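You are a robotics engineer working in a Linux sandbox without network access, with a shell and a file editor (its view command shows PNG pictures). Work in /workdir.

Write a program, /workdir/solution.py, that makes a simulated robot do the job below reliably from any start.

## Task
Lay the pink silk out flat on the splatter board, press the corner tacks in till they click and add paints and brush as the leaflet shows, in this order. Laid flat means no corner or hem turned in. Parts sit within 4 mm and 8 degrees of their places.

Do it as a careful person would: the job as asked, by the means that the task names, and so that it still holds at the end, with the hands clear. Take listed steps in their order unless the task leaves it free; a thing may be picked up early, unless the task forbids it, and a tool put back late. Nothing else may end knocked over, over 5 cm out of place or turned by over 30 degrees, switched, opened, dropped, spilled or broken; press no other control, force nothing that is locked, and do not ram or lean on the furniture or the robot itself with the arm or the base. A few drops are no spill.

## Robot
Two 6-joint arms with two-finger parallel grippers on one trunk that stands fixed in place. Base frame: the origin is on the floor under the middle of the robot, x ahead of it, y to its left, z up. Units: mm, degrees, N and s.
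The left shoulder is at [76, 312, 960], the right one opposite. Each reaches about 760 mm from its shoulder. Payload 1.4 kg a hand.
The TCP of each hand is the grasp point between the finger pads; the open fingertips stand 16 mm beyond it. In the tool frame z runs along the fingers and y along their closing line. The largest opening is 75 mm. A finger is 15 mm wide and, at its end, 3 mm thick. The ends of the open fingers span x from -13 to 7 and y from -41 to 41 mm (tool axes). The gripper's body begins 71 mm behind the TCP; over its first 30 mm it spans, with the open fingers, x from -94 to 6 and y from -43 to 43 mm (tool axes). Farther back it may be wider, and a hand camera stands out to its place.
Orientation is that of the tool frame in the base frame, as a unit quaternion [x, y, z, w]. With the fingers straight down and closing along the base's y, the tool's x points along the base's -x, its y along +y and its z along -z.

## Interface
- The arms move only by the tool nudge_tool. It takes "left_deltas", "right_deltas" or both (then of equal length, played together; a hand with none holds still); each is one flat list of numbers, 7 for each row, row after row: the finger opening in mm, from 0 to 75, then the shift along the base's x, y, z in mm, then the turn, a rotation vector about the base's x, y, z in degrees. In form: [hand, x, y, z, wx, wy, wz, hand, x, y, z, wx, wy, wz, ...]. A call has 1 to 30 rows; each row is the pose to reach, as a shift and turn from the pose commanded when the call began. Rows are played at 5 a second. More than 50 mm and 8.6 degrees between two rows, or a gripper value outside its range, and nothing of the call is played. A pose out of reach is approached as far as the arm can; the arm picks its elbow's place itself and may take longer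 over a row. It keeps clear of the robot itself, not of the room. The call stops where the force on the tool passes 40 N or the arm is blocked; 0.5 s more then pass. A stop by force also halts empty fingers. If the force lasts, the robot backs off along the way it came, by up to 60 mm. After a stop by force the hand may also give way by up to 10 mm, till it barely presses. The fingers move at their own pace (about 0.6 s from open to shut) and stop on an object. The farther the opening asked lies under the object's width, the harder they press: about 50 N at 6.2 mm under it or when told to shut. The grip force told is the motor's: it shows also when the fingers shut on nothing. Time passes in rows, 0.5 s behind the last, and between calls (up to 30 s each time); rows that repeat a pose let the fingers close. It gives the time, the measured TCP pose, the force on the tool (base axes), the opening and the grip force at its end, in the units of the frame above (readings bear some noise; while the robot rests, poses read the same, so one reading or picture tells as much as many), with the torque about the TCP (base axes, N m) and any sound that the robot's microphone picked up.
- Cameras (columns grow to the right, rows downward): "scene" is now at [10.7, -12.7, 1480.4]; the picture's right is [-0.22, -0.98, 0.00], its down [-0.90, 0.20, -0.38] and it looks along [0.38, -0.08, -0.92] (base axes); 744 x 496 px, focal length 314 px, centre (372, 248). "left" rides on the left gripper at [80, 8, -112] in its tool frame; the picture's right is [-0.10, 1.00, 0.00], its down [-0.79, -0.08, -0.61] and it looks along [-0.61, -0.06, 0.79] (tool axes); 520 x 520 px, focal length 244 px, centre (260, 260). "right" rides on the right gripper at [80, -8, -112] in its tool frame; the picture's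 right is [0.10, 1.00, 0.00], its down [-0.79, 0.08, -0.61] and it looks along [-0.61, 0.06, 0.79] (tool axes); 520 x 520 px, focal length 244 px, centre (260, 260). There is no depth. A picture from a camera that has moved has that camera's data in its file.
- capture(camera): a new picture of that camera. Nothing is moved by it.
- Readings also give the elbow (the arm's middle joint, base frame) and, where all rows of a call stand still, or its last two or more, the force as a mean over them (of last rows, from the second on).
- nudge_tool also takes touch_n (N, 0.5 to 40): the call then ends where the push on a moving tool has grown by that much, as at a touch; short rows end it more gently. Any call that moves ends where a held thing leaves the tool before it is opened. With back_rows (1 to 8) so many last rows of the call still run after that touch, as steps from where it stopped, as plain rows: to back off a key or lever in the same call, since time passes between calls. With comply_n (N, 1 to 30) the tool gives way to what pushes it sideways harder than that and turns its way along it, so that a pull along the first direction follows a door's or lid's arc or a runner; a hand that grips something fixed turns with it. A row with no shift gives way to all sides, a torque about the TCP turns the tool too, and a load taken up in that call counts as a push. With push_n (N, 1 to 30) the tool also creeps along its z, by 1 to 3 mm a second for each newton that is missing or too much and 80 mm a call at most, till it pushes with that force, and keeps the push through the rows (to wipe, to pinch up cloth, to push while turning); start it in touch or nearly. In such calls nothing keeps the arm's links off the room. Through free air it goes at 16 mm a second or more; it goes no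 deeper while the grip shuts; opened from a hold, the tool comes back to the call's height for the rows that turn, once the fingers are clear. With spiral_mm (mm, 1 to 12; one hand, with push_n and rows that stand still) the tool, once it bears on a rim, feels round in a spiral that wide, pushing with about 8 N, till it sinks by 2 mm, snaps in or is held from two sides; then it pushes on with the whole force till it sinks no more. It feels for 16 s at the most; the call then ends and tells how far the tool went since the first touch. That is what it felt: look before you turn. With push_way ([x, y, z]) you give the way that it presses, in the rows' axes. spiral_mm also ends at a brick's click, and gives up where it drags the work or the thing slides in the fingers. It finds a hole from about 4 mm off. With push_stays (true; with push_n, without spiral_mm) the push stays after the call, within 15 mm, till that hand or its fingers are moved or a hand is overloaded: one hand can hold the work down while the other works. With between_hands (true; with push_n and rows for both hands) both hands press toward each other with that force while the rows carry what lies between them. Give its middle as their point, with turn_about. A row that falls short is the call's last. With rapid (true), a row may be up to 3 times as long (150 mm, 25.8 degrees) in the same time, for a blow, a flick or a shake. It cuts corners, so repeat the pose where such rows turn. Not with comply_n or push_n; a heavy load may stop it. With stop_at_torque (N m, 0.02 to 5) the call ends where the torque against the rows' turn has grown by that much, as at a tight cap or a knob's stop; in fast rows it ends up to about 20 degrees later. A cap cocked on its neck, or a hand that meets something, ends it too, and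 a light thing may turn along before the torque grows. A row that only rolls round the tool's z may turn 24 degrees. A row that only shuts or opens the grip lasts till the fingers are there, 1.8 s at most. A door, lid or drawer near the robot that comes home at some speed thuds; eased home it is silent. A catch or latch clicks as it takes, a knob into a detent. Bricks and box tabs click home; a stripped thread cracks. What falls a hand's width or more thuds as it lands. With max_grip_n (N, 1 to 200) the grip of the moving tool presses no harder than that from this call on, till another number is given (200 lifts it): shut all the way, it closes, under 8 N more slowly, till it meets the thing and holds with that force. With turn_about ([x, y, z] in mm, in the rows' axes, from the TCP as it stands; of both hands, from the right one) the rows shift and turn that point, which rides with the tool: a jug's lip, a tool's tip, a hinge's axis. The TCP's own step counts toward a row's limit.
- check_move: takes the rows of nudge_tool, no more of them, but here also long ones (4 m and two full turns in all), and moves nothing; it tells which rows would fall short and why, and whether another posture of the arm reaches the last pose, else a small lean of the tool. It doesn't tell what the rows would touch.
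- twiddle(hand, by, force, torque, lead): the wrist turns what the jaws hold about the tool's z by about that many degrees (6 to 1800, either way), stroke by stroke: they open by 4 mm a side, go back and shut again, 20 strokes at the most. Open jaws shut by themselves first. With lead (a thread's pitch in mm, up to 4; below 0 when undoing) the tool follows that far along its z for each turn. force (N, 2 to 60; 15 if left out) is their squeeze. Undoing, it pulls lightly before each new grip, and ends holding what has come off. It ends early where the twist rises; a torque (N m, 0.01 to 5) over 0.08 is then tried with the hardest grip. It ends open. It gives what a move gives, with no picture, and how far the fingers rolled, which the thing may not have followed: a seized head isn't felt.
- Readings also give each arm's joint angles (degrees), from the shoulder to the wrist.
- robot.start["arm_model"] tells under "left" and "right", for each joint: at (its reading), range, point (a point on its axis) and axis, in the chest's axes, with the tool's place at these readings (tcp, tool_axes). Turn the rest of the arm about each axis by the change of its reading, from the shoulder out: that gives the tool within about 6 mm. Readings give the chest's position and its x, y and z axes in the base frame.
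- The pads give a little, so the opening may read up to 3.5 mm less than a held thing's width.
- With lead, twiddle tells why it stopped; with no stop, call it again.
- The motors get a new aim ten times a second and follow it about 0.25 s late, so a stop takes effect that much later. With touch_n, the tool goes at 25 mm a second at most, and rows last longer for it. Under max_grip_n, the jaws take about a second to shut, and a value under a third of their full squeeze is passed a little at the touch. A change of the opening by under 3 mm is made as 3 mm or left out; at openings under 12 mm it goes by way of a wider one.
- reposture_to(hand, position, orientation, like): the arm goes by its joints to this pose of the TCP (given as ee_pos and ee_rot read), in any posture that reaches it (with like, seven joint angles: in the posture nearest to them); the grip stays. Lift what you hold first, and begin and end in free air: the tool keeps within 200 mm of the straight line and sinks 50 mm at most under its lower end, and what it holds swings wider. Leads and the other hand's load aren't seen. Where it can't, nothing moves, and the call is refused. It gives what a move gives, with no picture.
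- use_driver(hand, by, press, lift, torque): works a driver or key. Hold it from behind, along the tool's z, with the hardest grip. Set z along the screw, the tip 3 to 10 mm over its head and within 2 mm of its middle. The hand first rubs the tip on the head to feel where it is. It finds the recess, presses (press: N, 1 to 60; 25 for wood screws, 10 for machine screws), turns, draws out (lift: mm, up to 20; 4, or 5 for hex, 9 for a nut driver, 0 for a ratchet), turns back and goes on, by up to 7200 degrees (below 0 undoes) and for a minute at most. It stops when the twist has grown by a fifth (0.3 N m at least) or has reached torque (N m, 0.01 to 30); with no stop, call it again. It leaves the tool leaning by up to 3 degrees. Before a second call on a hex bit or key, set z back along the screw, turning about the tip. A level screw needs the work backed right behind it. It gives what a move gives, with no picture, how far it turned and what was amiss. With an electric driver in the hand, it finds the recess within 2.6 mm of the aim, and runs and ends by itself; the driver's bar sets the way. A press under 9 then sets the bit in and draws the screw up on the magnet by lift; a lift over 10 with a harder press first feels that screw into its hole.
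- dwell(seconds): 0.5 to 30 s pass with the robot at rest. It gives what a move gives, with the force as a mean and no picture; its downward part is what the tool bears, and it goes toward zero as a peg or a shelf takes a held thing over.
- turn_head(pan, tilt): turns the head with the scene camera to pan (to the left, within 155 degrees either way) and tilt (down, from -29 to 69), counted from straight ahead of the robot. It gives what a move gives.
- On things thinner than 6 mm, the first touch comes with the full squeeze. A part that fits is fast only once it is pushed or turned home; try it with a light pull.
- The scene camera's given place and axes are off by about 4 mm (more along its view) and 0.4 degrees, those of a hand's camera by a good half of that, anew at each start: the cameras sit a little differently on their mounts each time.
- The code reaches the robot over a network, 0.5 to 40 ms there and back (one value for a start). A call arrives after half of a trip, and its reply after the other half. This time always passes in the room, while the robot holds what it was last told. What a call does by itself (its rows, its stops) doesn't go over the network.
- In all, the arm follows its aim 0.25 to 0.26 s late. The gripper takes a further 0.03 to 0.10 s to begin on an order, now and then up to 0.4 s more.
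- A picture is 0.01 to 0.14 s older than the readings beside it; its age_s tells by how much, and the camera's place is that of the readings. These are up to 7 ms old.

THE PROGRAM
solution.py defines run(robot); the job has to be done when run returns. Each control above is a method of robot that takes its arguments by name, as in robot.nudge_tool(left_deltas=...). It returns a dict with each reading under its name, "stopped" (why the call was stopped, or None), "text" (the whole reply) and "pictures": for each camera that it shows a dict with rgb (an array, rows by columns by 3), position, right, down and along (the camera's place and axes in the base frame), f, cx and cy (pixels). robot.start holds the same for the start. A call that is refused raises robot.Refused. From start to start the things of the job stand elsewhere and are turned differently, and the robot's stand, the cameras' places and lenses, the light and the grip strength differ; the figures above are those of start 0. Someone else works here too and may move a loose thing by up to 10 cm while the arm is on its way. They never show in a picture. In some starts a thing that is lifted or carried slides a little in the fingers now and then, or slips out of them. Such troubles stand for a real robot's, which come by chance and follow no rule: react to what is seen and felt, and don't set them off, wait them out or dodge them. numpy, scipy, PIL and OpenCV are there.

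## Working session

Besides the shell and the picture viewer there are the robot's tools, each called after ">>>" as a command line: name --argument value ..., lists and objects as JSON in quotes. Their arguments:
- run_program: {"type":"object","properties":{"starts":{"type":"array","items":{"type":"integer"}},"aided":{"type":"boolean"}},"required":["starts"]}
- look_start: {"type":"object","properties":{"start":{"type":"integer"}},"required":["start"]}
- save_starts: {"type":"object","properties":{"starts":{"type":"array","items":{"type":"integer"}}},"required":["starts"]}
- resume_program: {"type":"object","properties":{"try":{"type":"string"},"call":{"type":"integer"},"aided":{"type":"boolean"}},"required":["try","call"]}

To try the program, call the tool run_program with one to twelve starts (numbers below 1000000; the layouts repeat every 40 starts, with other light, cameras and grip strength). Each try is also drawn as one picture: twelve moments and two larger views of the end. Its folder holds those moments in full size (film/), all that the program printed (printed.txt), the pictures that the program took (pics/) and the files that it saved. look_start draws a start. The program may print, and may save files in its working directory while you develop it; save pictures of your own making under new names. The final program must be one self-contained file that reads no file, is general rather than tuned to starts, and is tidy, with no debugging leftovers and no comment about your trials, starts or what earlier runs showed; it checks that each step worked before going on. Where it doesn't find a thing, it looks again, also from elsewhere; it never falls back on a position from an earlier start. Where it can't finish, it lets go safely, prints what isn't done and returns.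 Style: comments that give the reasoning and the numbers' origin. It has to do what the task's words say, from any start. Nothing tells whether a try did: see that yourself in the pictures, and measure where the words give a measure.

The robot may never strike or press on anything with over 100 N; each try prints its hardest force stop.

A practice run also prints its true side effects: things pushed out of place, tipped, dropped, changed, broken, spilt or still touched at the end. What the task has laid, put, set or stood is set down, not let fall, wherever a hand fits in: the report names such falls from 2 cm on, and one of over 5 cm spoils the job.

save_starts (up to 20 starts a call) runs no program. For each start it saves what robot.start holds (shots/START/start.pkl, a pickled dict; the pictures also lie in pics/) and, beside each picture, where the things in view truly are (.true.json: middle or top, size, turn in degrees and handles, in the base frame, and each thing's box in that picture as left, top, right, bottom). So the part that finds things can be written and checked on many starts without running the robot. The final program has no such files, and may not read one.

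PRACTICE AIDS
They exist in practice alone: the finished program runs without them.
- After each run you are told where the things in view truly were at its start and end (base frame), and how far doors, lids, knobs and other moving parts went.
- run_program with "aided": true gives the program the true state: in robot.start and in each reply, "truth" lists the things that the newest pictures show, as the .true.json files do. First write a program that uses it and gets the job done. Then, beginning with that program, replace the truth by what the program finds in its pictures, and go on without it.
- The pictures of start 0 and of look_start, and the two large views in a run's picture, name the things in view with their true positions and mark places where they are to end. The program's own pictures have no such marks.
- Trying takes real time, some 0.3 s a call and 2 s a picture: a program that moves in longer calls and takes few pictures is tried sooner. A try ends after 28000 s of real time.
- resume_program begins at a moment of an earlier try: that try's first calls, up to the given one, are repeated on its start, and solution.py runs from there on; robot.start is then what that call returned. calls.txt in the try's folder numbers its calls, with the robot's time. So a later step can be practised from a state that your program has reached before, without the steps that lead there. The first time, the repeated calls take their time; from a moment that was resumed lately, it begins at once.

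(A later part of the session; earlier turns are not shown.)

```bash
cd /workdir; wc -l dev/src/*.py; cat dev/o
```

```text
  195 dev/src/10_geometry.py
  279 dev/src/20_board.py
  252 dev/src/30_parts.py
   85 dev/src/35_silk_sight.py
  339 dev/src/40_arm.py
  257 dev/src/50_room.py
   99 dev/src/55_robot.py
  179 dev/src/60_silk.py
  278 dev/src/70_assembly.py
   20 dev/src/80_job.py
 1983 total
#!/bin/bash
# dev/o run-glob [width] [tail] : print logs compactly
for f in /workdir/runs/$1/out.txt; do echo "== $(basename $(dirname $f))"; grep -v '^ *File "/workdir/sol\|^ *[~^]\+$\|^Traceback' $f | sed -E 's/array\(//g; s/np.float64\(//g; s/([0-9]\.[0-9][0-9])[0-9]+/\1/g; s/ +/ /g; s/\[ /[/g; s/File "[^"]*", //' | tail -${3:-1000} | cut -c1-${2:-260}; done
```

```bash
cd /workdir; cat dev/src/70_assembly.py dev/src/80_job.py
```

```text
# ------------------------------------------------- tacks, paints and brush

# Places that between them show the table beside the wooden strip, and others for the rest of the work area.
SURVEY = ((-130, 290), (-120, 450), (30, 450), (180, 370), (40, 300))
WIDER_SURVEY = ((-100, 140), (80, 120), (0, -120))
# Newtons on a tack, step by step, so that it gets no more than it needs; push fits take up to about 25.
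PRESSES = (8, 12, 15, 18, 21, 24, 27, 30)
# A part that has slid in the fingers may read this much off its width, as a tack's neck is thinner than its head.
SLID = 7.0
# Within each step of the leaflet, the far seats come first, so that no hand has to reach over what is done.
GOALS = ([Part(TACK, "teal", HOLES[k] - SEAT_DEPTH[TACK] * UP) for k in ((1, -1), (-1, -1), (1, 1), (-1, 1))] +
         [Part(POT, colour, well - SEAT_DEPTH[POT] * UP) for colour, well in reversed(WELLS.items())] +
         [Part(BRUSH, "white", HOLDER - SEAT_DEPTH[BRUSH] * UP)])


def is_seated(goal, views):
    """Whether the views show the part in its seat, within the task's 4 mm and 8 degrees."""
    for view in views:
        hide_ring(goal, view)
    seen = goal.fit(views, 3, 4, (5, 3, 2))
    log("seated", seen)
    return seen.quality > 0.3 and norm(seen.centre - goal.centre) < 4 and angle_between(seen.axis, UP) < 8


def hide_ring(goal, view):
    """A pot's ring has its colour and would pass for its outline."""
    if goal.shape is POT:
        view.hide(WELLS[goal.colour] + RING * heading(np.arange(0, 360, 15)), 1)


class Assembly:
    """Finding the small parts and putting them in their seats."""

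    def __init__(self, robot):
        self.robot, self.room = robot, robot.room
        self.surveys = 0
        self.taken_at = None

    def survey(self):
        """Look over the table and note all loose parts. Later surveys look from other sides, and on the board too."""
        robot, room = self.robot, self.room
        twist = (0, 30, -30)[self.surveys % 3]
        for arm in robot.arms:
            robot.park(arm)
        views = [robot.overview()]
        for aim in WIDER_SURVEY if self.surveys else ():
            views += robot.look_at(robot.right, vec(*aim, 0), 280, twist, 10, twist)
        robot.park(robot.right)
        for aim in SURVEY:
            views += robot.look_at(robot.left, vec(*aim, TABLE), 260, twist, 5, twist)
        self.surveys += 1
        room.chart(views)
        kinds = [(TACK, "teal"), (BRUSH, "white")] + [(POT, colour) for colour in WELLS]
        found = [part for shape, colour in kinds for part in find_parts(views, shape, colour)]
        room.loose = [part for part in found if all(norm(part.centre - done.centre) > 25 for done in room.placed)]
        for part in room.loose:
            log("found", part)
            if part.shape is BRUSH:
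                room.note_rest(part)
        # A placed part has been moved if it is missing from its seat and its like lies elsewhere.
        names = [part.name for part in room.loose]
        room.placed = [part for part in room.placed if part.name not in names or is_seated(part, views)]

    def examine(self, part):
        """Look at a loose part closely from two sides and bring its place up to date."""
        robot = self.robot
        arm = min(robot.arms, key=lambda arm: norm(arm.base - part.centre))
        robot.park(self.room.other(arm))
        views = [view for side in (-40, 40) for view in robot.look_at(arm, part.centre, 230, side, 10)]
        seen = min(find_parts(views, part.shape, part.colour) if views else [], default=None,
                   key=lambda other: norm(other.centre - part.centre))
        log("examined", len(views), seen, seen and seen.centre - part.centre)
        if not seen or norm(seen.centre - part.centre) > 35:
            raise Trouble(f"the {part.name} is no longer where it was")
        part.foot, part.axis = seen.foot, seen.axis

    def check_grip(self, arm, slack=4.0):
        # The pads give, so the opening reads about 1.5 mm under the part's width.
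        if arm.width < 3 or abs(arm.width + 1.5 - arm.held.girth) > slack:
            raise Trouble(f"the {arm.held.name} is not properly in the fingers")

    def pick(self, arm, part, held):
        robot, room = self.robot, self.room
        robot.park(room.other(arm))
        p, R = self.pose_for(arm, held, part)
        arm.opening = held.girth + GAPE
        robot.travel(arm, arm.joints(p + HOVER * away(R), R))
        # Two looks on the way down: the part may have been moved, and the last millimetre counts.
        for height, within in ((HOVER, 3), (22, 1)):
            arm.settle(p + height * away(R), R, within)
            seen = part.fit([robot.look(arm)], (8, 8, 1), 2)
            log("before pick", seen, seen.foot - part.foot)
            if seen.quality < PLAIN - 0.1:  # so close and aslant, glints take more of the silhouette
                raise Trouble(f"the {part.name} is no longer where it was")
            part.foot, part.axis = seen.foot, seen.axis
            p, R = nearest_hold(held, part, R)
        arm.move(p, R, step=8)
        arm.settle(p, R, 1)
        if part.stuck:
            # It comes free with a jerk, which a hard grip would pass on to the arm.
            arm.grip(0, most=3)
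            raise Trouble(f"the {part.name} is stuck in the table")
        arm.grip(0)
        log("gripped", arm.width, arm.pose()[0] - p, part)
        room.loose.remove(part)
        arm.held, self.taken_at = part.seen_from(*arm.pose()), (p, R)
        self.check_grip(arm)
        # Straight up until a pin is out of its hole, or the brush out of its notches.
        arm.move(p + 16 * UP, R, step=6)
        arm.move(p + HOVER * away(R), R, step=15)
        self.check_grip(arm, SLID)

    def pose_for(self, arm, held, place):
        cost, p, R = self.room.best_pose(arm, held, place, ignore=place, ask=True)
        if cost == np.inf:
            raise Trouble(f"the {arm.name} hand has no room to handle the {held.name}")
        return p, R

    def sight_held(self, arm, goal, watcher):
        """Measure how the part sits in the fingers. Its own hand's camera can't tell depth; the watcher's can."""
        self.check_grip(arm, SLID)
        views = [self.robot.look(hand) for hand in (arm, watcher) if hand]
        for view in views:
            hide_ring(goal, view)
        guess = arm.held.moved(*arm.pose())
        fits = [guess.fit(views, 1.5, 2, (4, 3, 2)), guess.fit(views, 8, 15, (14, 10, 6, 3, 2))]
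        # It counts as having slid only if that explains the pictures much better.
        seen = fits[int(fits[1].quality > fits[0].quality + 0.12)]
        log("held", *fits, arm.width)
        if seen.quality > PLAIN:
            arm.held = seen.seen_from(*arm.pose())

    def lower(self, arm, goal, depth):
        """Let the part down into a seat of this depth. False if it is held up on the way."""
        p, R = nearest_hold(arm.held, goal, arm.pose()[1])
        for height in (7, 3):
            arm.move(p + (depth + height) * UP, R, step=3)
        arm.settle(vec(*p[:2], arm.pose()[0][2] - 0.5), R, 1.5)
        arm.touching = True
        # The arm gives about 1 mm to the newton, so stages of 8 mm press on a rim only lightly.
        for height in np.linspace(depth, 0, int(depth / 8) + 2)[1:]:
            arm.push = -2 * UP
            arm.move(p + height * UP, R, step=3)
            for radius in (2, 3.5, 0):
                lag = arm.pose()[0][2] - p[2] - height
                if lag < 3:
                    break
                if not radius:
                    return False
                # Friction can hold it on the seat's bevel; stirring lets it slide in.
                log("stir", height, lag, arm.held.moved(*arm.pose()))
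                circle = heading(np.arange(0, 721, 45)) * radius * np.minimum(np.hanning(17) * 3, 1)[:, None]
                arm.push = -4 * UP
                arm.follow(arm.joints(p + (height + lag - 3) * UP + circle, R))
                arm.move(p + height * UP, R, step=3)
        log("down", arm.pose()[0] - p, arm.force, arm.held.moved(*arm.pose()))
        return True

    def place(self, arm, goal):
        """Carry the held part to a seat or a stopover and set it down, still holding it. Gives the hand that watches."""
        robot, room = self.robot, self.room
        mouth = HOLDER[2] if norm((goal.foot - HOLDER)[:2]) < 5 else ground(goal.foot)
        depth = max(mouth - goal.foot[2], 0)
        above = goal.at(goal.foot + depth * UP, goal.axis)
        p, R = nearest_hold(arm.held, above, self.pose_for(arm, arm.held, goal)[1])
        robot.travel(arm, arm.joints(p + (HOVER - depth) * UP, R))
        self.check_grip(arm, SLID)
        watcher = room.other(arm)
        if not robot.look_at(watcher, above.foot + 25 * UP, 240, 0, 45):
            watcher = None
        self.sight_held(arm, goal, watcher)
        for _ in range(4):
            p, R = nearest_hold(arm.held, above, R)
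            arm.move(p + 12 * UP, R, step=10)
            arm.touching = False
            self.sight_held(arm, goal, watcher)
            p, R = nearest_hold(arm.held, above, R)
            arm.move(p + 5 * UP, R, step=4)
            arm.settle(p + 2 * UP, R)
            if self.lower(arm, goal, depth):
                self.check_grip(arm, SLID)
                return watcher
            arm.push = 0 * UP
        arm.move(p + 12 * UP, R, step=10)
        raise Trouble(f"the {goal.name} does not go into its seat")

    def press_home(self, arm, clicks):
        """Press the held tack, harder and harder, until more than so many clicks have been heard."""
        (x, y, _), R = arm.pose()
        for force in PRESSES:
            arm.push = -force * UP
            whole = arm.follow(np.tile(arm.joints(vec(x, y, arm.pose()[0][2] - 1), R), (3, 1)))
            if arm.link.clicks > clicks or not whole:
                break
        log("pressed", force, arm.force, arm.link.clicks > clicks, arm.held.moved(*arm.pose()))
        return arm.link.clicks > clicks

    def release(self, arm):
        self.robot.ease(arm)
        p, R = arm.pose()
        arm.grip(arm.held.girth + GAPE)
        # The fingers slip off a standing brush sideways, and off anything else upward.
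        out = -R[:, 2] if arm.held.shape is BRUSH else away(R)
        arm.held = None
        arm.move(p + 25 * out, R, step=10)
        arm.touching = False
        arm.move(p + HOVER * out, R)

    def bring(self, goal):
        """One go at getting such a part into its seat, by way of stopovers if need be."""
        robot, room = self.robot, self.room
        parts = [part for part in room.loose if part.name == goal.name]
        if not parts:
            raise Trouble(f"no loose {goal.name} is to be seen")
        part = parts[0] if len(parts) == 1 else min(parts, key=lambda part: room.plan(part, goal)[0] - 10 * part.quality)
        for _ in range(4):
            self.examine(part)
            if part.shape is not TACK and norm(part.centre - goal.centre) < 4:
                room.loose.remove(part)
                return
            cost, arm, held, place = room.plan(part, goal)
            log("plan", cost, arm.name, atan2(-held.axis[0], -held.axis[2]), place.centre, place.axis)
            if cost == np.inf:
                break
            room.tried.append((arm, held, part.centre))
            self.pick(arm, part, held)
            clicks = robot.link.clicks
            watcher = self.place(arm, place)
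            home = place is not goal or goal.shape is not TACK or self.press_home(arm, clicks)
            self.release(arm)
            part = place.at(place.foot, place.axis)
            room.loose.append(part)
            if place is goal:
                if not home or not is_seated(goal, [robot.look(hand) for hand in (arm, watcher) if hand]):
                    raise Trouble(f"the {goal.name} is not home in its seat")
                room.loose.remove(part)
                return
        raise Trouble(f"no hand can take the {goal.name} to its place")

    def recover(self):
        """Put back what a hand still holds where it was taken, and get the hands clear."""
        for arm in self.robot.arms:
            if arm.held and arm.width > 3:
                p, R = self.taken_at
                with suppress(Trouble):
                    if norm(arm.pose()[0] - p) > HOVER + 5:
                        self.robot.lift(arm)
                        self.robot.travel(arm, arm.joints(p + HOVER * away(R), R))
                    arm.move(p + 16 * UP, R, step=15)
                    arm.move(p + 2 * UP, R, step=8)
                    self.release(arm)
            # What could not be put back stays in the fingers rather than fall.
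            if arm.width <= 3:
                arm.held = None
        self.robot.withdraw()

    def missing(self):
        return [goal for goal in GOALS if goal not in self.room.placed]

    def assemble(self):
        """Seat the parts in turn. A last survey has to show that all of them are still there."""
        mishaps = []
        while True:
            try:
                self.survey()
                if not self.missing():
                    return
                for goal in self.missing():
                    self.bring(goal)
                    self.room.placed.append(goal)
            except Trouble as trouble:
                log("TROUBLE", trouble)
                self.recover()
                mishaps.append(len(self.missing()))
                if mishaps.count(mishaps[-1]) > 7:
                    raise


# ------------------------------------------------------------------ the job

def run(robot):
    robot, assembly = Robot(robot), None
    try:
        robot.find_board()
        for arm in robot.arms:
            robot.calibrate(arm)
            robot.park(arm)
        Laying(robot).lay()
        assembly = Assembly(robot)
        log("snap", assembly)
        assembly.assemble()
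        print("The splatter board is set up.")
    except Trouble as trouble:
        undone = [goal.name for goal in assembly.missing()] if assembly else ["silk", "tacks", "paints", "brush"]
        print(f"Stopped, as {trouble}. Not done: {', '.join(undone) or 'the last check'}.")
    for arm in robot.arms if robot.room else ():
        with suppress(Trouble):
            robot.park(arm)
```

```bash
cd /workdir; ls runs | tail -9; dev/o '031_start62' 200 | awk '/found/{f=1} f' | grep -v 'found <\|seated' | head -120
```

```text
030_start17
031_start48
031_start50
031_start54
031_start62
031_start63
031_start69
031_start73
031_start75
[313 474s] examined 2 <tack [0.6 314.1 -0.3] tilt 0@-169 q0.94 err [-0.4 0.1 0.7] t0> [-0.2 -0. 0.1]
[313 474s] plan 5.41 left 55.0 [131. -95. 9.] [0. 0. 1.]
[317 480s] before pick <tack [0.2 315.2 -0. ] tilt 1@99 q0.93 err [-0.8 1.2 1. ] t0> [-0.5 0.8 0.2]
[320 482s] before pick <tack [0.3 313.2 -2.4] tilt 4@-39 q0.69 err [-0.7 -0.8 -1.4] t0> [-1.1 -0.9 -2.3]
[324 486s] gripped 15.7 [-0.7 0.8 -1.3] <tack [0.3 313.2 -2.4] tilt 4@-39 q0.93 err [0.3 -0.8 -2.4] t3>
[332 497s] held <tack [131.3 -96.1 60.7] tilt 5@-156 q0.83 err [0.3 -0.1 -1.3] t6> <tack [131.3 -96.1 60.8] tilt 6@-160 q0.86 err [0.3 -0.1 -1.2] t6> 15.7
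[335 499s] held <tack [132.4 -94.6 33.8] tilt 1@-171 q0.78 err [0.4 -0.6 -1.2] t2> <tack [132.5 -94.6 33.8] tilt 1@-173 q0.76 err [0.5 -0.6 -1.2] t2> 15.7
[344 507s] down [-0.7 -0.7 0.3] [0. -0.3 1.2] <tack [130.3 -95.8 9.3] tilt 0@113 q0.00 err [-0.7 -1.8 -0.7] t2>
 [347] None heard: snap
[347 511s] pressed 15 [-1.3 1.6 16.9] True <tack [128. -93. 1.2] tilt 0@-101 q0.00 err [-3. 2. -6.8] t2>
[358 532s] examined 2 <tack [-195. 425.3 0.6] tilt 3@8 q0.76 err [1. 0.3 1.6] t0> [0.6 0.3 1.2]
[358 532s] plan 3.37 left 15.0 [-131. -95. 9.] [0. 0. 1.]
[362 539s] before pick <tack [-195.9 425.8 0.5] tilt 1@75 q0.88 err [0.1 0.8 1.5] t0> [0.1 0.5 -0.1]
[367 542s] before pick <tack [-195.9 426.2 0.6] tilt 0@101 q0.91 err [0.1 1.2 1.6] t0> [0.1 0.5 0.1]
[370 545s] gripped 15.7 [1. 0.2 0.4] <tack [-195.9 426.2 0.6] tilt 0@101 q0.89 err [-0.9 0.2 0.6] t1>
[378 557s] held <tack [-133.4 -101.1 55.1] tilt 1@72 q0.98 err [-0.4 -0.1 0.1] t1> <tack [-133.4 -101.1 55. ] tilt 1@77 q0.99 err [-0.4 -0.1 0. ] t1> 15.7
[381 558s] held <tack [-131.3 -95.9 27.3] tilt 0@101 q0.99 err [-0.3 0.1 0.3] t1> <tack [-131.3 -96. 27.3] tilt 1@95 q0.99 err [-0.3 0. 0.3] t1> 15.7
[387 564s] down [-0.1 -0.2 0.3] [-0.5 0.1 4.3] <tack [-131.1 -95.3 9.3] tilt 0@131 q0.00 err [-0.1 -0.3 0.3] t1>
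 [390] None heard: snap
[390 567s] pressed 15 [-1.9 3. 15.9] True <tack [-131.7 -94. 5.8] tilt 0@-86 q0.00 err [-0.7 1. -2.2] t1>
[401 586s] examined 2 <tack [-177.1 305.8 -4.1] tilt 6@-103 q0.88 err [3.9 -1.2 -0.1] t35> [3.3 -0.8 -0.1]
[401 586s] plan 8.05 right 45.0 [131. 95. 9.] [0. 0. 1.]
[407 600s] before pick <tack [-183.8 304.4 -4.7] tilt 3@-116 q0.18 err [-2.8 -2.6 -0.7] t35> [-6.7 -2.3 -0.7]
[407 600s] TROUBLE the tack is no longer where it was
[436 658s] examined 2 <tack [-180.3 306.8 -4. ] tilt 34@173 q0.92 err [0.7 -0.2 -0. ] t35> [0.2 -0.2 0.5]
[436 658s] plan 8.58 left -45.0 [131. 95. 9.] [0. 0. 1.]
[439 661s] before pick <tack [-180.5 306.7 -3.9] tilt 35@173 q0.91 err [0.5 -0.3 0.1] t35> [-0.1 -0.1 0.2]
[444 664s] before pick <tack [-180.3 306.5 -3.8] tilt 35@173 q0.93 err [0.7 -0.5 0.2] t35> [0.2 -0.2 0.1]
[448 668s] gripped 15.7 [-0.9 -0.4 0.3] <tack [-180.3 306.5 -3.8] tilt 35@173 q0.95 err [0.7 -0.5 0.2] t35>
[457 683s] held <tack [125.8 93.5 61.5] tilt 0@178 q0.49 err [-0.2 -0.5 1.5] t1> <tack [125.6 93.8 61.8] tilt 1@115 q0.50 err [-0.4 -0.2 1.8] t1> 15.7
[460 684s] held <tack [134.6 91.9 38.8] tilt 1@158 q0.86 err [-0.4 -0.1 0.8] t1> <tack [134.5 92. 39.3] tilt 2@129 q0.91 err [-0.5 0. 1.3] t1> 15.7
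[470 694s] stir 5.25 4.57 <tack [132.3 93.5 18.8] tilt 0@108 q0.00 err [0.3 -0.5 0.8] t1>
[473 700s] down [0.8 -0.4 0.9] [1.9 -3.2 1.3] <tack [131.8 94.7 9.9] tilt 0@-80 q0.00 err [0.8 -0.3 0.9] t1>
 [480] None heard: snap
[480 708s] pressed 27 [-2.2 -1.7 28.5] True <tack [125.7 98. -0.2] tilt 2@-26 q0.00 err [-5.3 3. -8.2] t1>
[491 726s] examined 2 <tack [-114.8 268.1 -4.4] tilt 113@-90 q0.90 err [0.2 0.1 0.6] t113> [0.2 0.4 -1.9]
[491 726s] plan 30.53 left 95.0 [0. 348. -1.1] [0.8 0. 0.6]
[494 735s] before pick <tack [-114.6 268.3 -4.3] tilt 114@-91 q0.85 err [0.4 0.3 0.7] t113> [0.3 0. 0.4]
[499 738s] before pick <tack [-114.5 268.3 -4. ] tilt 114@-90 q0.88 err [0.5 0.3 1. ] t113> [-0.1 0. 0.2]
[501 740s] gripped 36.4 [-0.9 0.8 -1.5] <tack [-114.5 268.3 -4. ] tilt 114@-90 q0.79 err [2.5 0.3 -0. ] t113>
[510 755s] held <tack [-1.2 350.4 51.7] tilt 55@0 q0.86 err [-0.2 -0.6 -0.3] t54> <tack [-2.1 350.5 52. ] tilt 55@0 q0.86 err [-1.1 -0.5 -0. ] t54> 36.4
[513 757s] held <tack [-1.1 348.5 11. ] tilt 55@-1 q0.85 err [-0.1 -0.5 -0. ] t54> <tack [-1.7 348.5 11.2] tilt 55@-0 q0.84 err [-0.7 -0.5 0.2] t54> 36.4
 [523] stopped in row 2 (left hand): the force on the tool passed its limit at 40 N (the readings are from after the stop); the commanded pose is now the measured one stopped in row 2 (left hand): the
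[523 765s] TROUBLE the left arm was stopped
 [527] None left hand out of reach, approached as far as the arm can: row 16 (row 16: the arm would meet the other arm; short by 3.0 mm and 2.0 degrees)
 [528] None left hand out of reach, approached as far as the arm can: row 1 (row 1: the arm would meet the other arm; short by 6.0 mm and 4.0 degrees)
 [540] None heard: thud, thud
[549 813s] TROUBLE no loose tack is to be seen
[583 865s] TROUBLE no loose tack is to be seen
[602 902s] TROUBLE no loose tack is to be seen
[621 938s] TROUBLE no loose tack is to be seen
[640 974s] TROUBLE no loose tack is to be seen
[659 1010s] TROUBLE no loose tack is to be seen
[678 1046s] TROUBLE no loose tack is to be seen
Stopped, as no loose tack is to be seen. Not done: tack, red pot, blue pot, black pot, yellow pot, brush.
```

```bash
cd /workdir; cat dev/src/40_arm.py dev/src/55_robot.py
```

```text
# ---------------------------------------------------------------- the arms

# The hand cameras' nominal mounts (place and rotation vector in the tool frame).
CAMERA_MOUNT = {"left": (vec(80, 8, -112), vec(-28.46, -31.36, 91.77)),
                "right": (vec(80, -8, -112), vec(-30.58, -27.73, 81.12))}
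FINGERTIP, WIDE_OPEN, LINK_RADIUS = 16.0, 75.0, 48.0

# The motors' readings are off by joint zeros, sag under weight, play in the
# gears and the seat of the arm and of the hand. These are fitted to pictures
# of the board; below are their usual values and how far they stray.
ZERO, SAG, PLAY, SEAT, SEAT_TURN, HAND, HAND_TURN = (
    slice(0, 6), slice(6, 12), slice(12, 18), slice(18, 21), slice(21, 24), slice(24, 27), slice(27, 30))
ERROR_USUAL = np.r_[np.zeros(6), 0, 0.8, 0.7, 0.3, -0.3, 0, -0.14, -0.07, -0.08, -0.04, -0.05, -0.05,
                    np.zeros(3), 0, -0.8, 0, np.zeros(6)]
ERROR_SPREAD = np.r_[0.7, 1, 1.5, 3, 1, 2, 0.01, 0.5, 0.5, 0.3, 0.3, 0.01, [0.04] * 6,
                     17, 8, 10, 0.4, 0.5, 0.01, [0.7] * 3, [0.25] * 3]
# What that model leaves unexplained at any one pose: 0.5 mm and 0.1 degrees, with some to spare.
POSE_NOISE = np.diag([0.7] * 3 + [0.12] * 3) ** 2
# A joint comes to rest this far short of its command (degrees), by friction.
FRICTION = vec(0.22, 0.6, 0.55, 0.35, 0.3, 0.4)
# N m for each degree that a joint's command leads its reading, measured by pressing on the board.
STIFFNESS = vec(1.4, 1.4, 1.4, 0.22, 0.22, 0.22)
# The robot keeps its hands out of this box round its own plate (base frame, probed with check_move).
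GUARDED = Solid((0, 0, 828), (180, 444, 42))


def hand_hulls(opening):
    """Corner points (tool frame) of the hand's convex parts: two fingers, slide and wrist."""
    hulls = []
    for side in (-1, 1):
        y = opening / 2
        hulls.append(np.vstack([grid((-4, 7), (side * y, side * (y + 3.5)), [FINGERTIP]),
                                grid((-42, 7), (side * y, side * (y + 13)), [-30]),
                                grid((-88, 7), (side * y, side * (y + 26)), (-66, -82))]))
    return hulls + [grid((-94, 7), (-50, 50), (-68, -104)), grid((-80, -10), (-36, 36), (-100, -200))]


def hand_balls(opening):
    """The hand as balls, rows of centre (tool frame) and radius: fingers, slide, motor, camera strut, camera."""
    balls = []
    for z in (14.3, 9, 3, -5, -15, -28, -42, -58):
        back, thick = (np.interp(z, (-66, -30, FINGERTIP), sizes) for sizes in ((-88, -42, -9), (20, 12, 3.5)))
        for x in np.linspace(back + thick / 2, 7 - thick / 2, 3 if z > -20 else 4):
            balls += [(x, side * (opening + thick) / 2, z, 0.55 * thick) for side in (-1, 1)]
    return np.vstack([balls, grid((-78, -44, -10), (-30, 0, 30), [-87], [22]), (-44, 0, -125, 38),
                      (15, 0, -134, 14), (48, 0, -127, 14), (86, -8, -120, 19), (86, 8, -120, 19)])


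def away(R):
    """The way in which open fingers leave a part without brushing it.

    That is as near to straight up as may be, but fingers that point at the robot back out from under its plate.
    """
    wish, across = UP + np.maximum(-R[..., :1, 2], 0) * (1.2, 0, 0), R[..., :, 1]
    return unit(wish - across * (across * wish).sum(-1, keepdims=True))


def find_fingertip(view, near):
    """The pixel of a dark fingertip's very end, which points up in the picture; None on a dark ground."""
    u, v = np.round(near).astype(int)
    patch = cv2.resize(view.rgb[v - 16:v + 24, u - 22:u + 22].mean(2).astype(np.float32), None, fx=4, fy=4)
    dark, light = np.percentile(patch, (4, 60))
    pieces = blobs(patch < (dark + light) / 2, 400)
    if light - dark < 50 or len(pieces) != 1 or pieces[0][0].any():
        return None
    points = pixels_of(pieces[0])
    top = points[:, 1].min()
    end = points[points[:, 1] < top + 20, 0]
    return vec(u - 22.375 + end.mean() / 4, v - 16.5 + top / 4) if np.ptp(end) < 50 else None


class Link:
    """The robot, with its newest readings."""

    def __init__(self, robot):
        self.robot = robot
        self.reply = robot.start
        self.clicks = 0

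    def call(self, name, **arguments):
        try:
            self.reply = getattr(self.robot, name)(**arguments)
        except self.robot.Refused as refusal:
            raise Trouble(f"{name} was refused: {refusal}") from refusal
        self.clicks += any(sound in self.reply["text"].partition("heard")[2] for sound in ("snap", "click"))
        return self.reply

    def picture(self, camera):
        return self.robot.capture(camera=camera)["pictures"][camera]

    def play(self, paths):
        """Run paths {arm: joint rows} of equal length together. True if nothing cut them short."""
        commands = np.array([arm.commands(path) for arm, path in paths.items()])
        # nudge_tool takes rows of up to 50 mm and 8.6 degrees; longer ones are split.
        p, R = forward(commands)
        turned = norm(rotvec((R[:, 1:] @ inverse(R[:, :-1])).reshape(-1, 3, 3))).reshape(len(paths), -1)
        splits = np.maximum(norm(np.diff(p, axis=1)) / 48, turned / 8.2).max(0).astype(int) + 1
        rows = np.concatenate([np.linspace(commands[:, k], commands[:, k + 1], count + 1)[1:]
                               for k, count in enumerate(splits)])
        for batch in np.array_split(rows, (len(rows) + 29) // 30):
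            orders = {arm.name + "_deltas": arm.deltas(batch[:, k]) for k, arm in enumerate(paths)}
            reply = self.call("nudge_tool", **orders)
            whole = not reply["stopped"] and "out of reach" not in reply["text"]
            for arm, command in zip(paths, batch[-1]):
                arm.command, arm.pushed = command, arm.push
                arm.take_note(whole)
            if not whole:
                return False
        return True


class Arm:
    """One arm, steered by where its hand truly is in the board's frame."""

    def __init__(self, link, name):
        self.link, self.name, self.side = link, name, 1 if name == "left" else -1
        self.base, self.axes = ARM_BASE[name], np.eye(3)
        self.errors, self.covariance = ERROR_USUAL.copy(), np.diag(ERROR_SPREAD ** 2)
        self.sightings, self.tips = [], []
        self.mount, self.mount_axes = CAMERA_MOUNT[name][0], turn(CAMERA_MOUNT[name][1])
        self.opening = WIDE_OPEN
        self.q = self.read_joints()
        self.command = self.q.copy()
        self.way = np.zeros(6)      # which way each joint was last driven, -1 to 1
        self.slack = np.zeros(6)    # on which side of its play each joint rests
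        self.droop = np.zeros(6)    # command minus reading that is not friction
        self.friction = FRICTION.copy()
        self.local = np.zeros(3)    # what the last picture added to the model, good near there
        self.push = np.zeros(3)     # the force that the hand is to put on its work by the end of the next move
        self.pushed = np.zeros(3)
        self.touching = False
        self.held = None            # the part in the fingers, in the tool frame
        self.gain = None

    def read_joints(self):
        """The joint readings, whose rounding is made good by the finer reading of the TCP's place."""
        reply = self.link.reply
        swing, shoulder, _, elbow, pitch, yaw, roll = reply[self.name + "_joint angles"]
        q = vec(-self.side * swing, shoulder, elbow, pitch, self.side * (yaw - 90), self.side * roll)
        miss = reply[self.name + "_ee_pos"] - ARM_BASE[self.name] - forward(q)[0]
        return q + np.degrees(np.linalg.pinv(levers(q).T) @ miss / 1000)

    @property
    def width(self):
        return self.link.reply[self.name + "_gripper_width"]

    @property
    def force(self):
        return self.axes @ self.link.reply[self.name + "_ft_force"]

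    def model(self, q, slack, e):
        p, R = forward(q + e[..., ZERO] + e[..., SAG] * gravity_load(q) + e[..., PLAY] * slack)
        seat = self.axes @ turn(e[..., SEAT_TURN])
        return (self.base + e[..., SEAT] + apply(seat, p + apply(R, e[..., HAND])),
                seat @ R @ turn(e[..., HAND_TURN]))

    def pose(self, q=None):
        """True TCP pose, now or at other joint readings."""
        p, R = self.model(self.q if q is None else q, self.slack, self.errors)
        return p + self.local, R

    def balls(self, q, opening):
        """Centres (n, balls, 3) and radii of balls that cover hand and arm at n joint readings."""
        p, R = self.pose(q)
        hand, (a, b, c) = hand_balls(opening), link_angles(q)
        outward = heading(q[:, 0]) @ self.axes.T
        chain = [p - R @ WRIST_TO_TCP]
        for lean, length, count in ((c, WRIST_LINK, 1), (b, FOREARM, 4), (a, UPPER_ARM / 4, 1)):
            for _ in range(count):
                chain.append(chain[-1] - length / count * (sin(lean)[:, None] * outward + cos(lean)[:, None] * UP))
        return (np.concatenate([p[:, None] + hand[:, :3] @ inverse(R), np.stack(chain, 1)], 1),
                np.r_[hand[:, 3], [LINK_RADIUS] * len(chain)])

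    def guard_gap(self, q, opening):
        """At n joint readings: mm left till the robot stops the hand. It trusts its motors and ignores the camera."""
        (p, R), hand = forward(q), hand_balls(opening)[:-4]
        return (GUARDED.distance(ARM_BASE[self.name] + p[:, None] + hand[:, :3] @ inverse(R)) - hand[:, 3]).min(1)

    def joints(self, p, R):
        """Joint readings at which the TCP truly has these poses."""
        e = self.errors
        unseat = inverse(self.axes @ turn(e[SEAT_TURN]))
        R = unseat @ R @ inverse(turn(e[HAND_TURN]))
        q = backward(apply(unseat, p - self.local - self.base - e[SEAT]) - R @ e[HAND], R) - e[ZERO]
        q = q - e[SAG] * gravity_load(q - e[SAG] * gravity_load(q)) - e[PLAY] * self.slack
        # A joint that turns back has to cross its play first.
        return q - e[PLAY] * (np.clip(self.slack + (q - self.q) / 0.1, -1, 1) - self.slack)

    # ---- seeing

    def camera(self, q, slack, e):
        p, R = self.model(q, slack, e)
        return p + R @ self.mount, R @ self.mount_axes

    def camera_slopes(self, q, slack):
        """Camera poses at n readings, and their change with each error of the model (n, 6, errors)."""
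        nudged = self.errors + np.vstack([0 * self.errors, np.eye(len(self.errors)) * 0.01])
        p, R = self.camera(q[:, None], slack[:, None], nudged)
        turned = rotvec((R[:, 1:] @ inverse(R[:, :1])).reshape(-1, 3, 3)).reshape(len(q), -1, 3)
        return p[:, 0], R[:, 0], inverse(np.concatenate([p[:, 1:] - p[:, :1], turned], -1)) * 100

    def refit(self):
        """Fit the arm's errors to all sightings of the board so far."""
        q, slack, seen_p, seen_R, A, b = (np.array(column) for column in zip(*self.sightings))
        prior = np.diag(ERROR_SPREAD ** -2.0)
        for sweep in range(3):
            p, R, slopes = self.camera_slopes(q, slack)
            miss = b - apply(A, np.hstack([p - seen_p, rotvec(R @ inverse(seen_R))]))
            # After the first sweep, a sighting that disagrees with the rest loses its say.
            weight = 1 / np.sqrt(1 + (norm(miss) / 5) ** 2 * (sweep > 0))
            J = (A @ slopes * weight[:, None, None]).reshape(-1, len(prior))
            self.covariance = np.linalg.inv(J.T @ J + prior)
            pull = J.T @ (miss * weight[:, None]).ravel() - prior @ (self.errors - ERROR_USUAL)
            self.errors = self.errors + self.covariance @ pull

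    def fit_mount(self, picture):
        """Find the camera's seat on the hand from where it sees the open fingertips."""
        view = View(picture, CAMERA_MOUNT[self.name][0], self.mount_axes)
        ends = grid([6.3], (-self.width / 2 - 1.8, self.width / 2 + 1.8), [FINGERTIP])
        found = [find_fingertip(view, uv) for uv in view.project(ends)]
        if all(uv is not None for uv in found):
            across = [np.eye(3) - np.outer(d, d) for d in view.rays(np.array(found))]
            self.tips.append(np.linalg.solve(sum(across), sum(M @ end for M, end in zip(across, ends))))
            self.mount = np.median(self.tips, 0)

    def look(self, covers):
        """A picture with its true pose. The board, where it shows, corrects the arm's model."""
        picture = self.link.picture(self.name)
        if self.width > 70 and len(self.tips) < 7:
            self.fit_mount(picture)
        (p,), (R,), (slopes,) = self.camera_slopes(self.q[None], self.slack[None])
        view = View(picture, p, R)
        tcp, axes = self.model(self.q, self.slack, self.errors)
        for hull in hand_hulls(self.width):
            view.hide(tcp + hull @ axes.T, 2 if self.tips else 8)
        bare = view.free.copy()
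        for hull in covers:
            view.hide(hull, 2)
        # A hand that bears on something is bent by it; such a picture says little about the free arm.
        noise = POSE_NOISE * (9 if self.touching else 1)
        covariance = slopes @ self.covariance @ slopes.T + noise
        if len(self.sightings) < 2:
            aim_at_board(view)
        fit = track_board(view, covariance)
        if fit is None:
            view.p, view.R = p + self.local, R
        else:
            A, b = fit
            soften = np.linalg.inv(np.linalg.cholesky(np.eye(6) + A @ noise @ A.T))
            self.sightings.append((self.q, self.slack, view.p, view.R, soften @ A, soften @ b))
            self.refit()
            seen = view.p - view.R @ self.mount_axes.T @ self.mount
            self.local = seen - self.model(self.q, self.slack, self.errors)[0]
        view.balance(self.gain)
        view.free, self.gain = bare, view.gain
        return view

    # ---- moving

    def commands(self, path):
        """The present command and one for each row. Each joint is led by its friction and its share of the push.

        A command that simply lay deeper would also push sideways, as the arm is much stiffer along itself.
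        """
        last, rows = self.q, [self.command]
        for q, push in zip(path, np.linspace(self.pushed, self.push, len(path) + 1)[1:]):
            self.way, last = np.clip(self.way + (q - last) / 0.05, -1, 1), q
            rows.append(q + self.droop + self.friction * self.way + levers(q) @ push / STIFFNESS)
        return rows

    def deltas(self, commands):
        """Joint commands as the rows that nudge_tool and check_move take."""
        p, R = forward(np.vstack([self.command, commands]))
        turns = rotvec(R @ R[0].T)
        # The robot blends the rows' rotation vectors, so these must not flip over at 180 degrees.
        for k in range(1, len(turns)):
            turns[k] = min(turns[k], turns[k] - 360 * unit(turns[k]), key=lambda w: norm(w - turns[k - 1]))
        return np.c_[[self.opening] * len(commands), p[1:] - p[0], turns[1:]].ravel().tolist()

    def take_note(self, as_ordered):
        """After a move, learn from how far each joint trails its command."""
        q = self.read_joints()
        moved, self.q = q - self.q, q
        far = abs(moved) > 1
        self.slack = np.where(far, self.way, np.clip(self.slack + moved / 0.12, -1, 1))
        self.local = self.local * np.exp(-abs(moved).max() / 25)
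        if not as_ordered:
            # A call that is cut short leaves the command about where the arm is.
            self.command, self.push, self.pushed = q + self.droop, np.zeros(3), np.zeros(3)
        elif not self.touching:
            trail = self.command - q - self.droop
            driven = (abs(self.way) > 0.9) & (abs(moved) > 0.1)
            surprise = np.where(driven, trail - self.friction * self.way,
                                trail - np.clip(trail, -self.friction, self.friction))
            # Weight explains up to a degree. Beyond that the command itself was not where it was thought to be.
            usual = np.clip(surprise, -1, 1)
            self.command = self.command - (surprise - usual)
            self.droop = self.droop + 0.8 * usual
            self.friction = np.clip(self.friction + 0.1 * usual * self.way * driven, FRICTION / 2, FRICTION * 2)

    def line(self, p, R=None, step=30.0, rows=0):
        """Joint rows along a straight line to a pose: so many, or else `step` mm apart."""
        p0, R0 = self.pose()
        w = np.zeros(3) if R is None else rotvec(R @ R0.T)
        count = rows or int(max(norm(p - p0) / step, norm(w) / min(6.0, step / 2))) + 1
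        t = np.arange(1, count + 1)[:, None] / count
        return self.joints(p0 + t * (p - p0), turn(t * w) @ R0)

    def allowed(self, p, R):
        """Whether the robot's own guard lets the hand come down to this pose."""
        above, goal = self.joints(np.array([p + 50 * away(R), p]), R)
        rows = self.deltas(np.vstack([np.linspace(self.command, above, 9)[1:], goal]))
        text = self.link.robot.check_move(**{self.name + "_deltas": rows})["text"]
        return "9" not in text.split("(")[0]  # the rows that fall short are listed before the reason

    def follow(self, path):
        if joint_room(path).min() < min(0.0, joint_room(self.q)) - 3:
            raise Trouble(f"out of the {self.name} arm's reach")
        return self.link.play({self: path})

    def move(self, p, R=None, step=30.0):
        if not self.follow(self.line(p, R, step)):
            raise Trouble(f"the {self.name} arm was stopped")

    def settle(self, p, R, within=0.7):
        """Creep up on a pose until the readings say that it is reached."""
        for _ in range(4):
            if norm(self.pose()[0] - p) < within:
                break
            self.move(p, R)

    def grip(self, opening, most=200):
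        """Work the fingers, with at most so many newtons, while the arm keeps its command."""
        self.opening, row = opening, [float(opening)] + [0.0] * 6
        if self.link.call("nudge_tool", max_grip_n=most, **{self.name + "_deltas": row})["stopped"]:
            self.take_note(False)
        self.q = self.read_joints()


# --------------------------------------------------------------- the robot

# Views of the board with the joints well spread, to fit an arm's errors: aim, distance, yaw, lean, roll.
CALIBRATION = (((-20, 60), 290, 0, 5, 0), ((0, 120), 260, 25, 20, -40), ((-40, 0), 240, -30, 15, 50),
               ((20, 60), 250, 0, 40, 0), ((-60, 100), 240, -60, 25, 20), ((-60, -40), 240, 60, 25, -20))


class Robot:
    """Both arms and the head, looking and moving about the room."""

    def __init__(self, robot):
        self.link = Link(robot)
        self.left, self.right = self.arms = [Arm(self.link, name) for name in HANDS]
        self.head = self.head_gain = self.room = None

    def find_board(self):
        for arm in self.arms:
            arm.follow(joint_line(arm.q, PARKED[arm.name]))
        for pan, tilt in ((0, 58), (-20, 52), (20, 52)):
            self.link.call("turn_head", pan=pan, tilt=tilt)
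            view = View(self.link.picture("scene"))
            p, R = view.p, view.R
            origin, axes = search_board(view)
            view.p, view.R = axes.T @ (p - origin), axes.T @ R
            if track_board(view, np.diag([40, 40, 30, 0.3, 0.3, 4.0]) ** 2):
                break
        else:
            raise Trouble("the splatter board is not to be seen")
        self.head = (view.p, view.R)
        axes = rot("z", rotvec(view.R @ R.T)[2])
        for arm in self.arms:
            arm.base, arm.axes = view.p + axes @ (arm.base - p), axes
        self.room = Room(self.arms)
        self.room.chart([self.overview()])

    def calibrate(self, arm):
        for aim, distance, yaw, lean, roll in CALIBRATION:
            self.look_at(arm, vec(*aim, 0), distance, arm.side * yaw, lean, arm.side * roll)
        if len(arm.sightings) < 3:
            raise Trouble(f"the {arm.name} hand's camera does not find the board")

    def overview(self):
        view = View(self.link.picture("scene"), *self.head)
        self.room.mask(view)
        view.balance(self.head_gain)
        self.head_gain = view.gain
        return view

    def look(self, arm):
        parts = self.room.loose + self.room.placed + [a.held.moved(*a.pose()) for a in self.arms if a.held]
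        view = arm.look([self.room.holder.corners()] + [part.solid().corners() for part in parts])
        self.room.mask(view, arm)
        return view

    def look_at(self, arm, aim, distance, *posture):
        """A list with the view, or an empty one if the hand can't get there."""
        arm.opening = WIDE_OPEN
        for q in self.room.viewpoints(arm, aim, distance, *posture)[:60:20]:
            with suppress(Trouble):
                self.travel(arm, q)
                return [self.look(arm)]
        return []

    def travel(self, arm, q, ignore=None):
        for _ in range(2):
            if arm.follow(self.room.route(arm, q, ignore)):
                return
        raise Trouble(f"the {arm.name} arm was stopped on its way")

    def ease(self, arm):
        """Take the push off without moving the part."""
        p, R = arm.pose()
        # The readings sink by 0.15 mm for each newton while the hand stays where it is.
        rows, arm.push = np.tile(arm.joints(p - 0.15 * arm.push, R), (2 + int(norm(arm.push) / 4), 1)), 0 * UP
        arm.follow(rows)

    def lift(self, arm):
        """Take the hand off what it touches."""
        self.ease(arm)
        arm.move(arm.pose()[0] + 15 * UP, step=6)
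        arm.touching = False
        # Drawing back a little as it rises keeps a stretched arm within its reach.
        back = heading(bearing(arm.base - arm.pose()[0])) * (arm.q[2] < 50)
        arm.move(arm.pose()[0] + 35 * UP + 12 * back)

    def withdraw(self):
        """After a mishap: open the empty hands that are down at the work and lift them off it."""
        for arm in self.arms:
            with suppress(Trouble):
                if arm.pose()[0][2] < 100 and not arm.held:
                    self.ease(arm)
                    arm.grip(min(arm.width + GAPE, WIDE_OPEN))
                    self.lift(arm)

    def park(self, arm):
        if abs(arm.q - PARKED[arm.name]).max() > 3:
            self.travel(arm, PARKED[arm.name])
```

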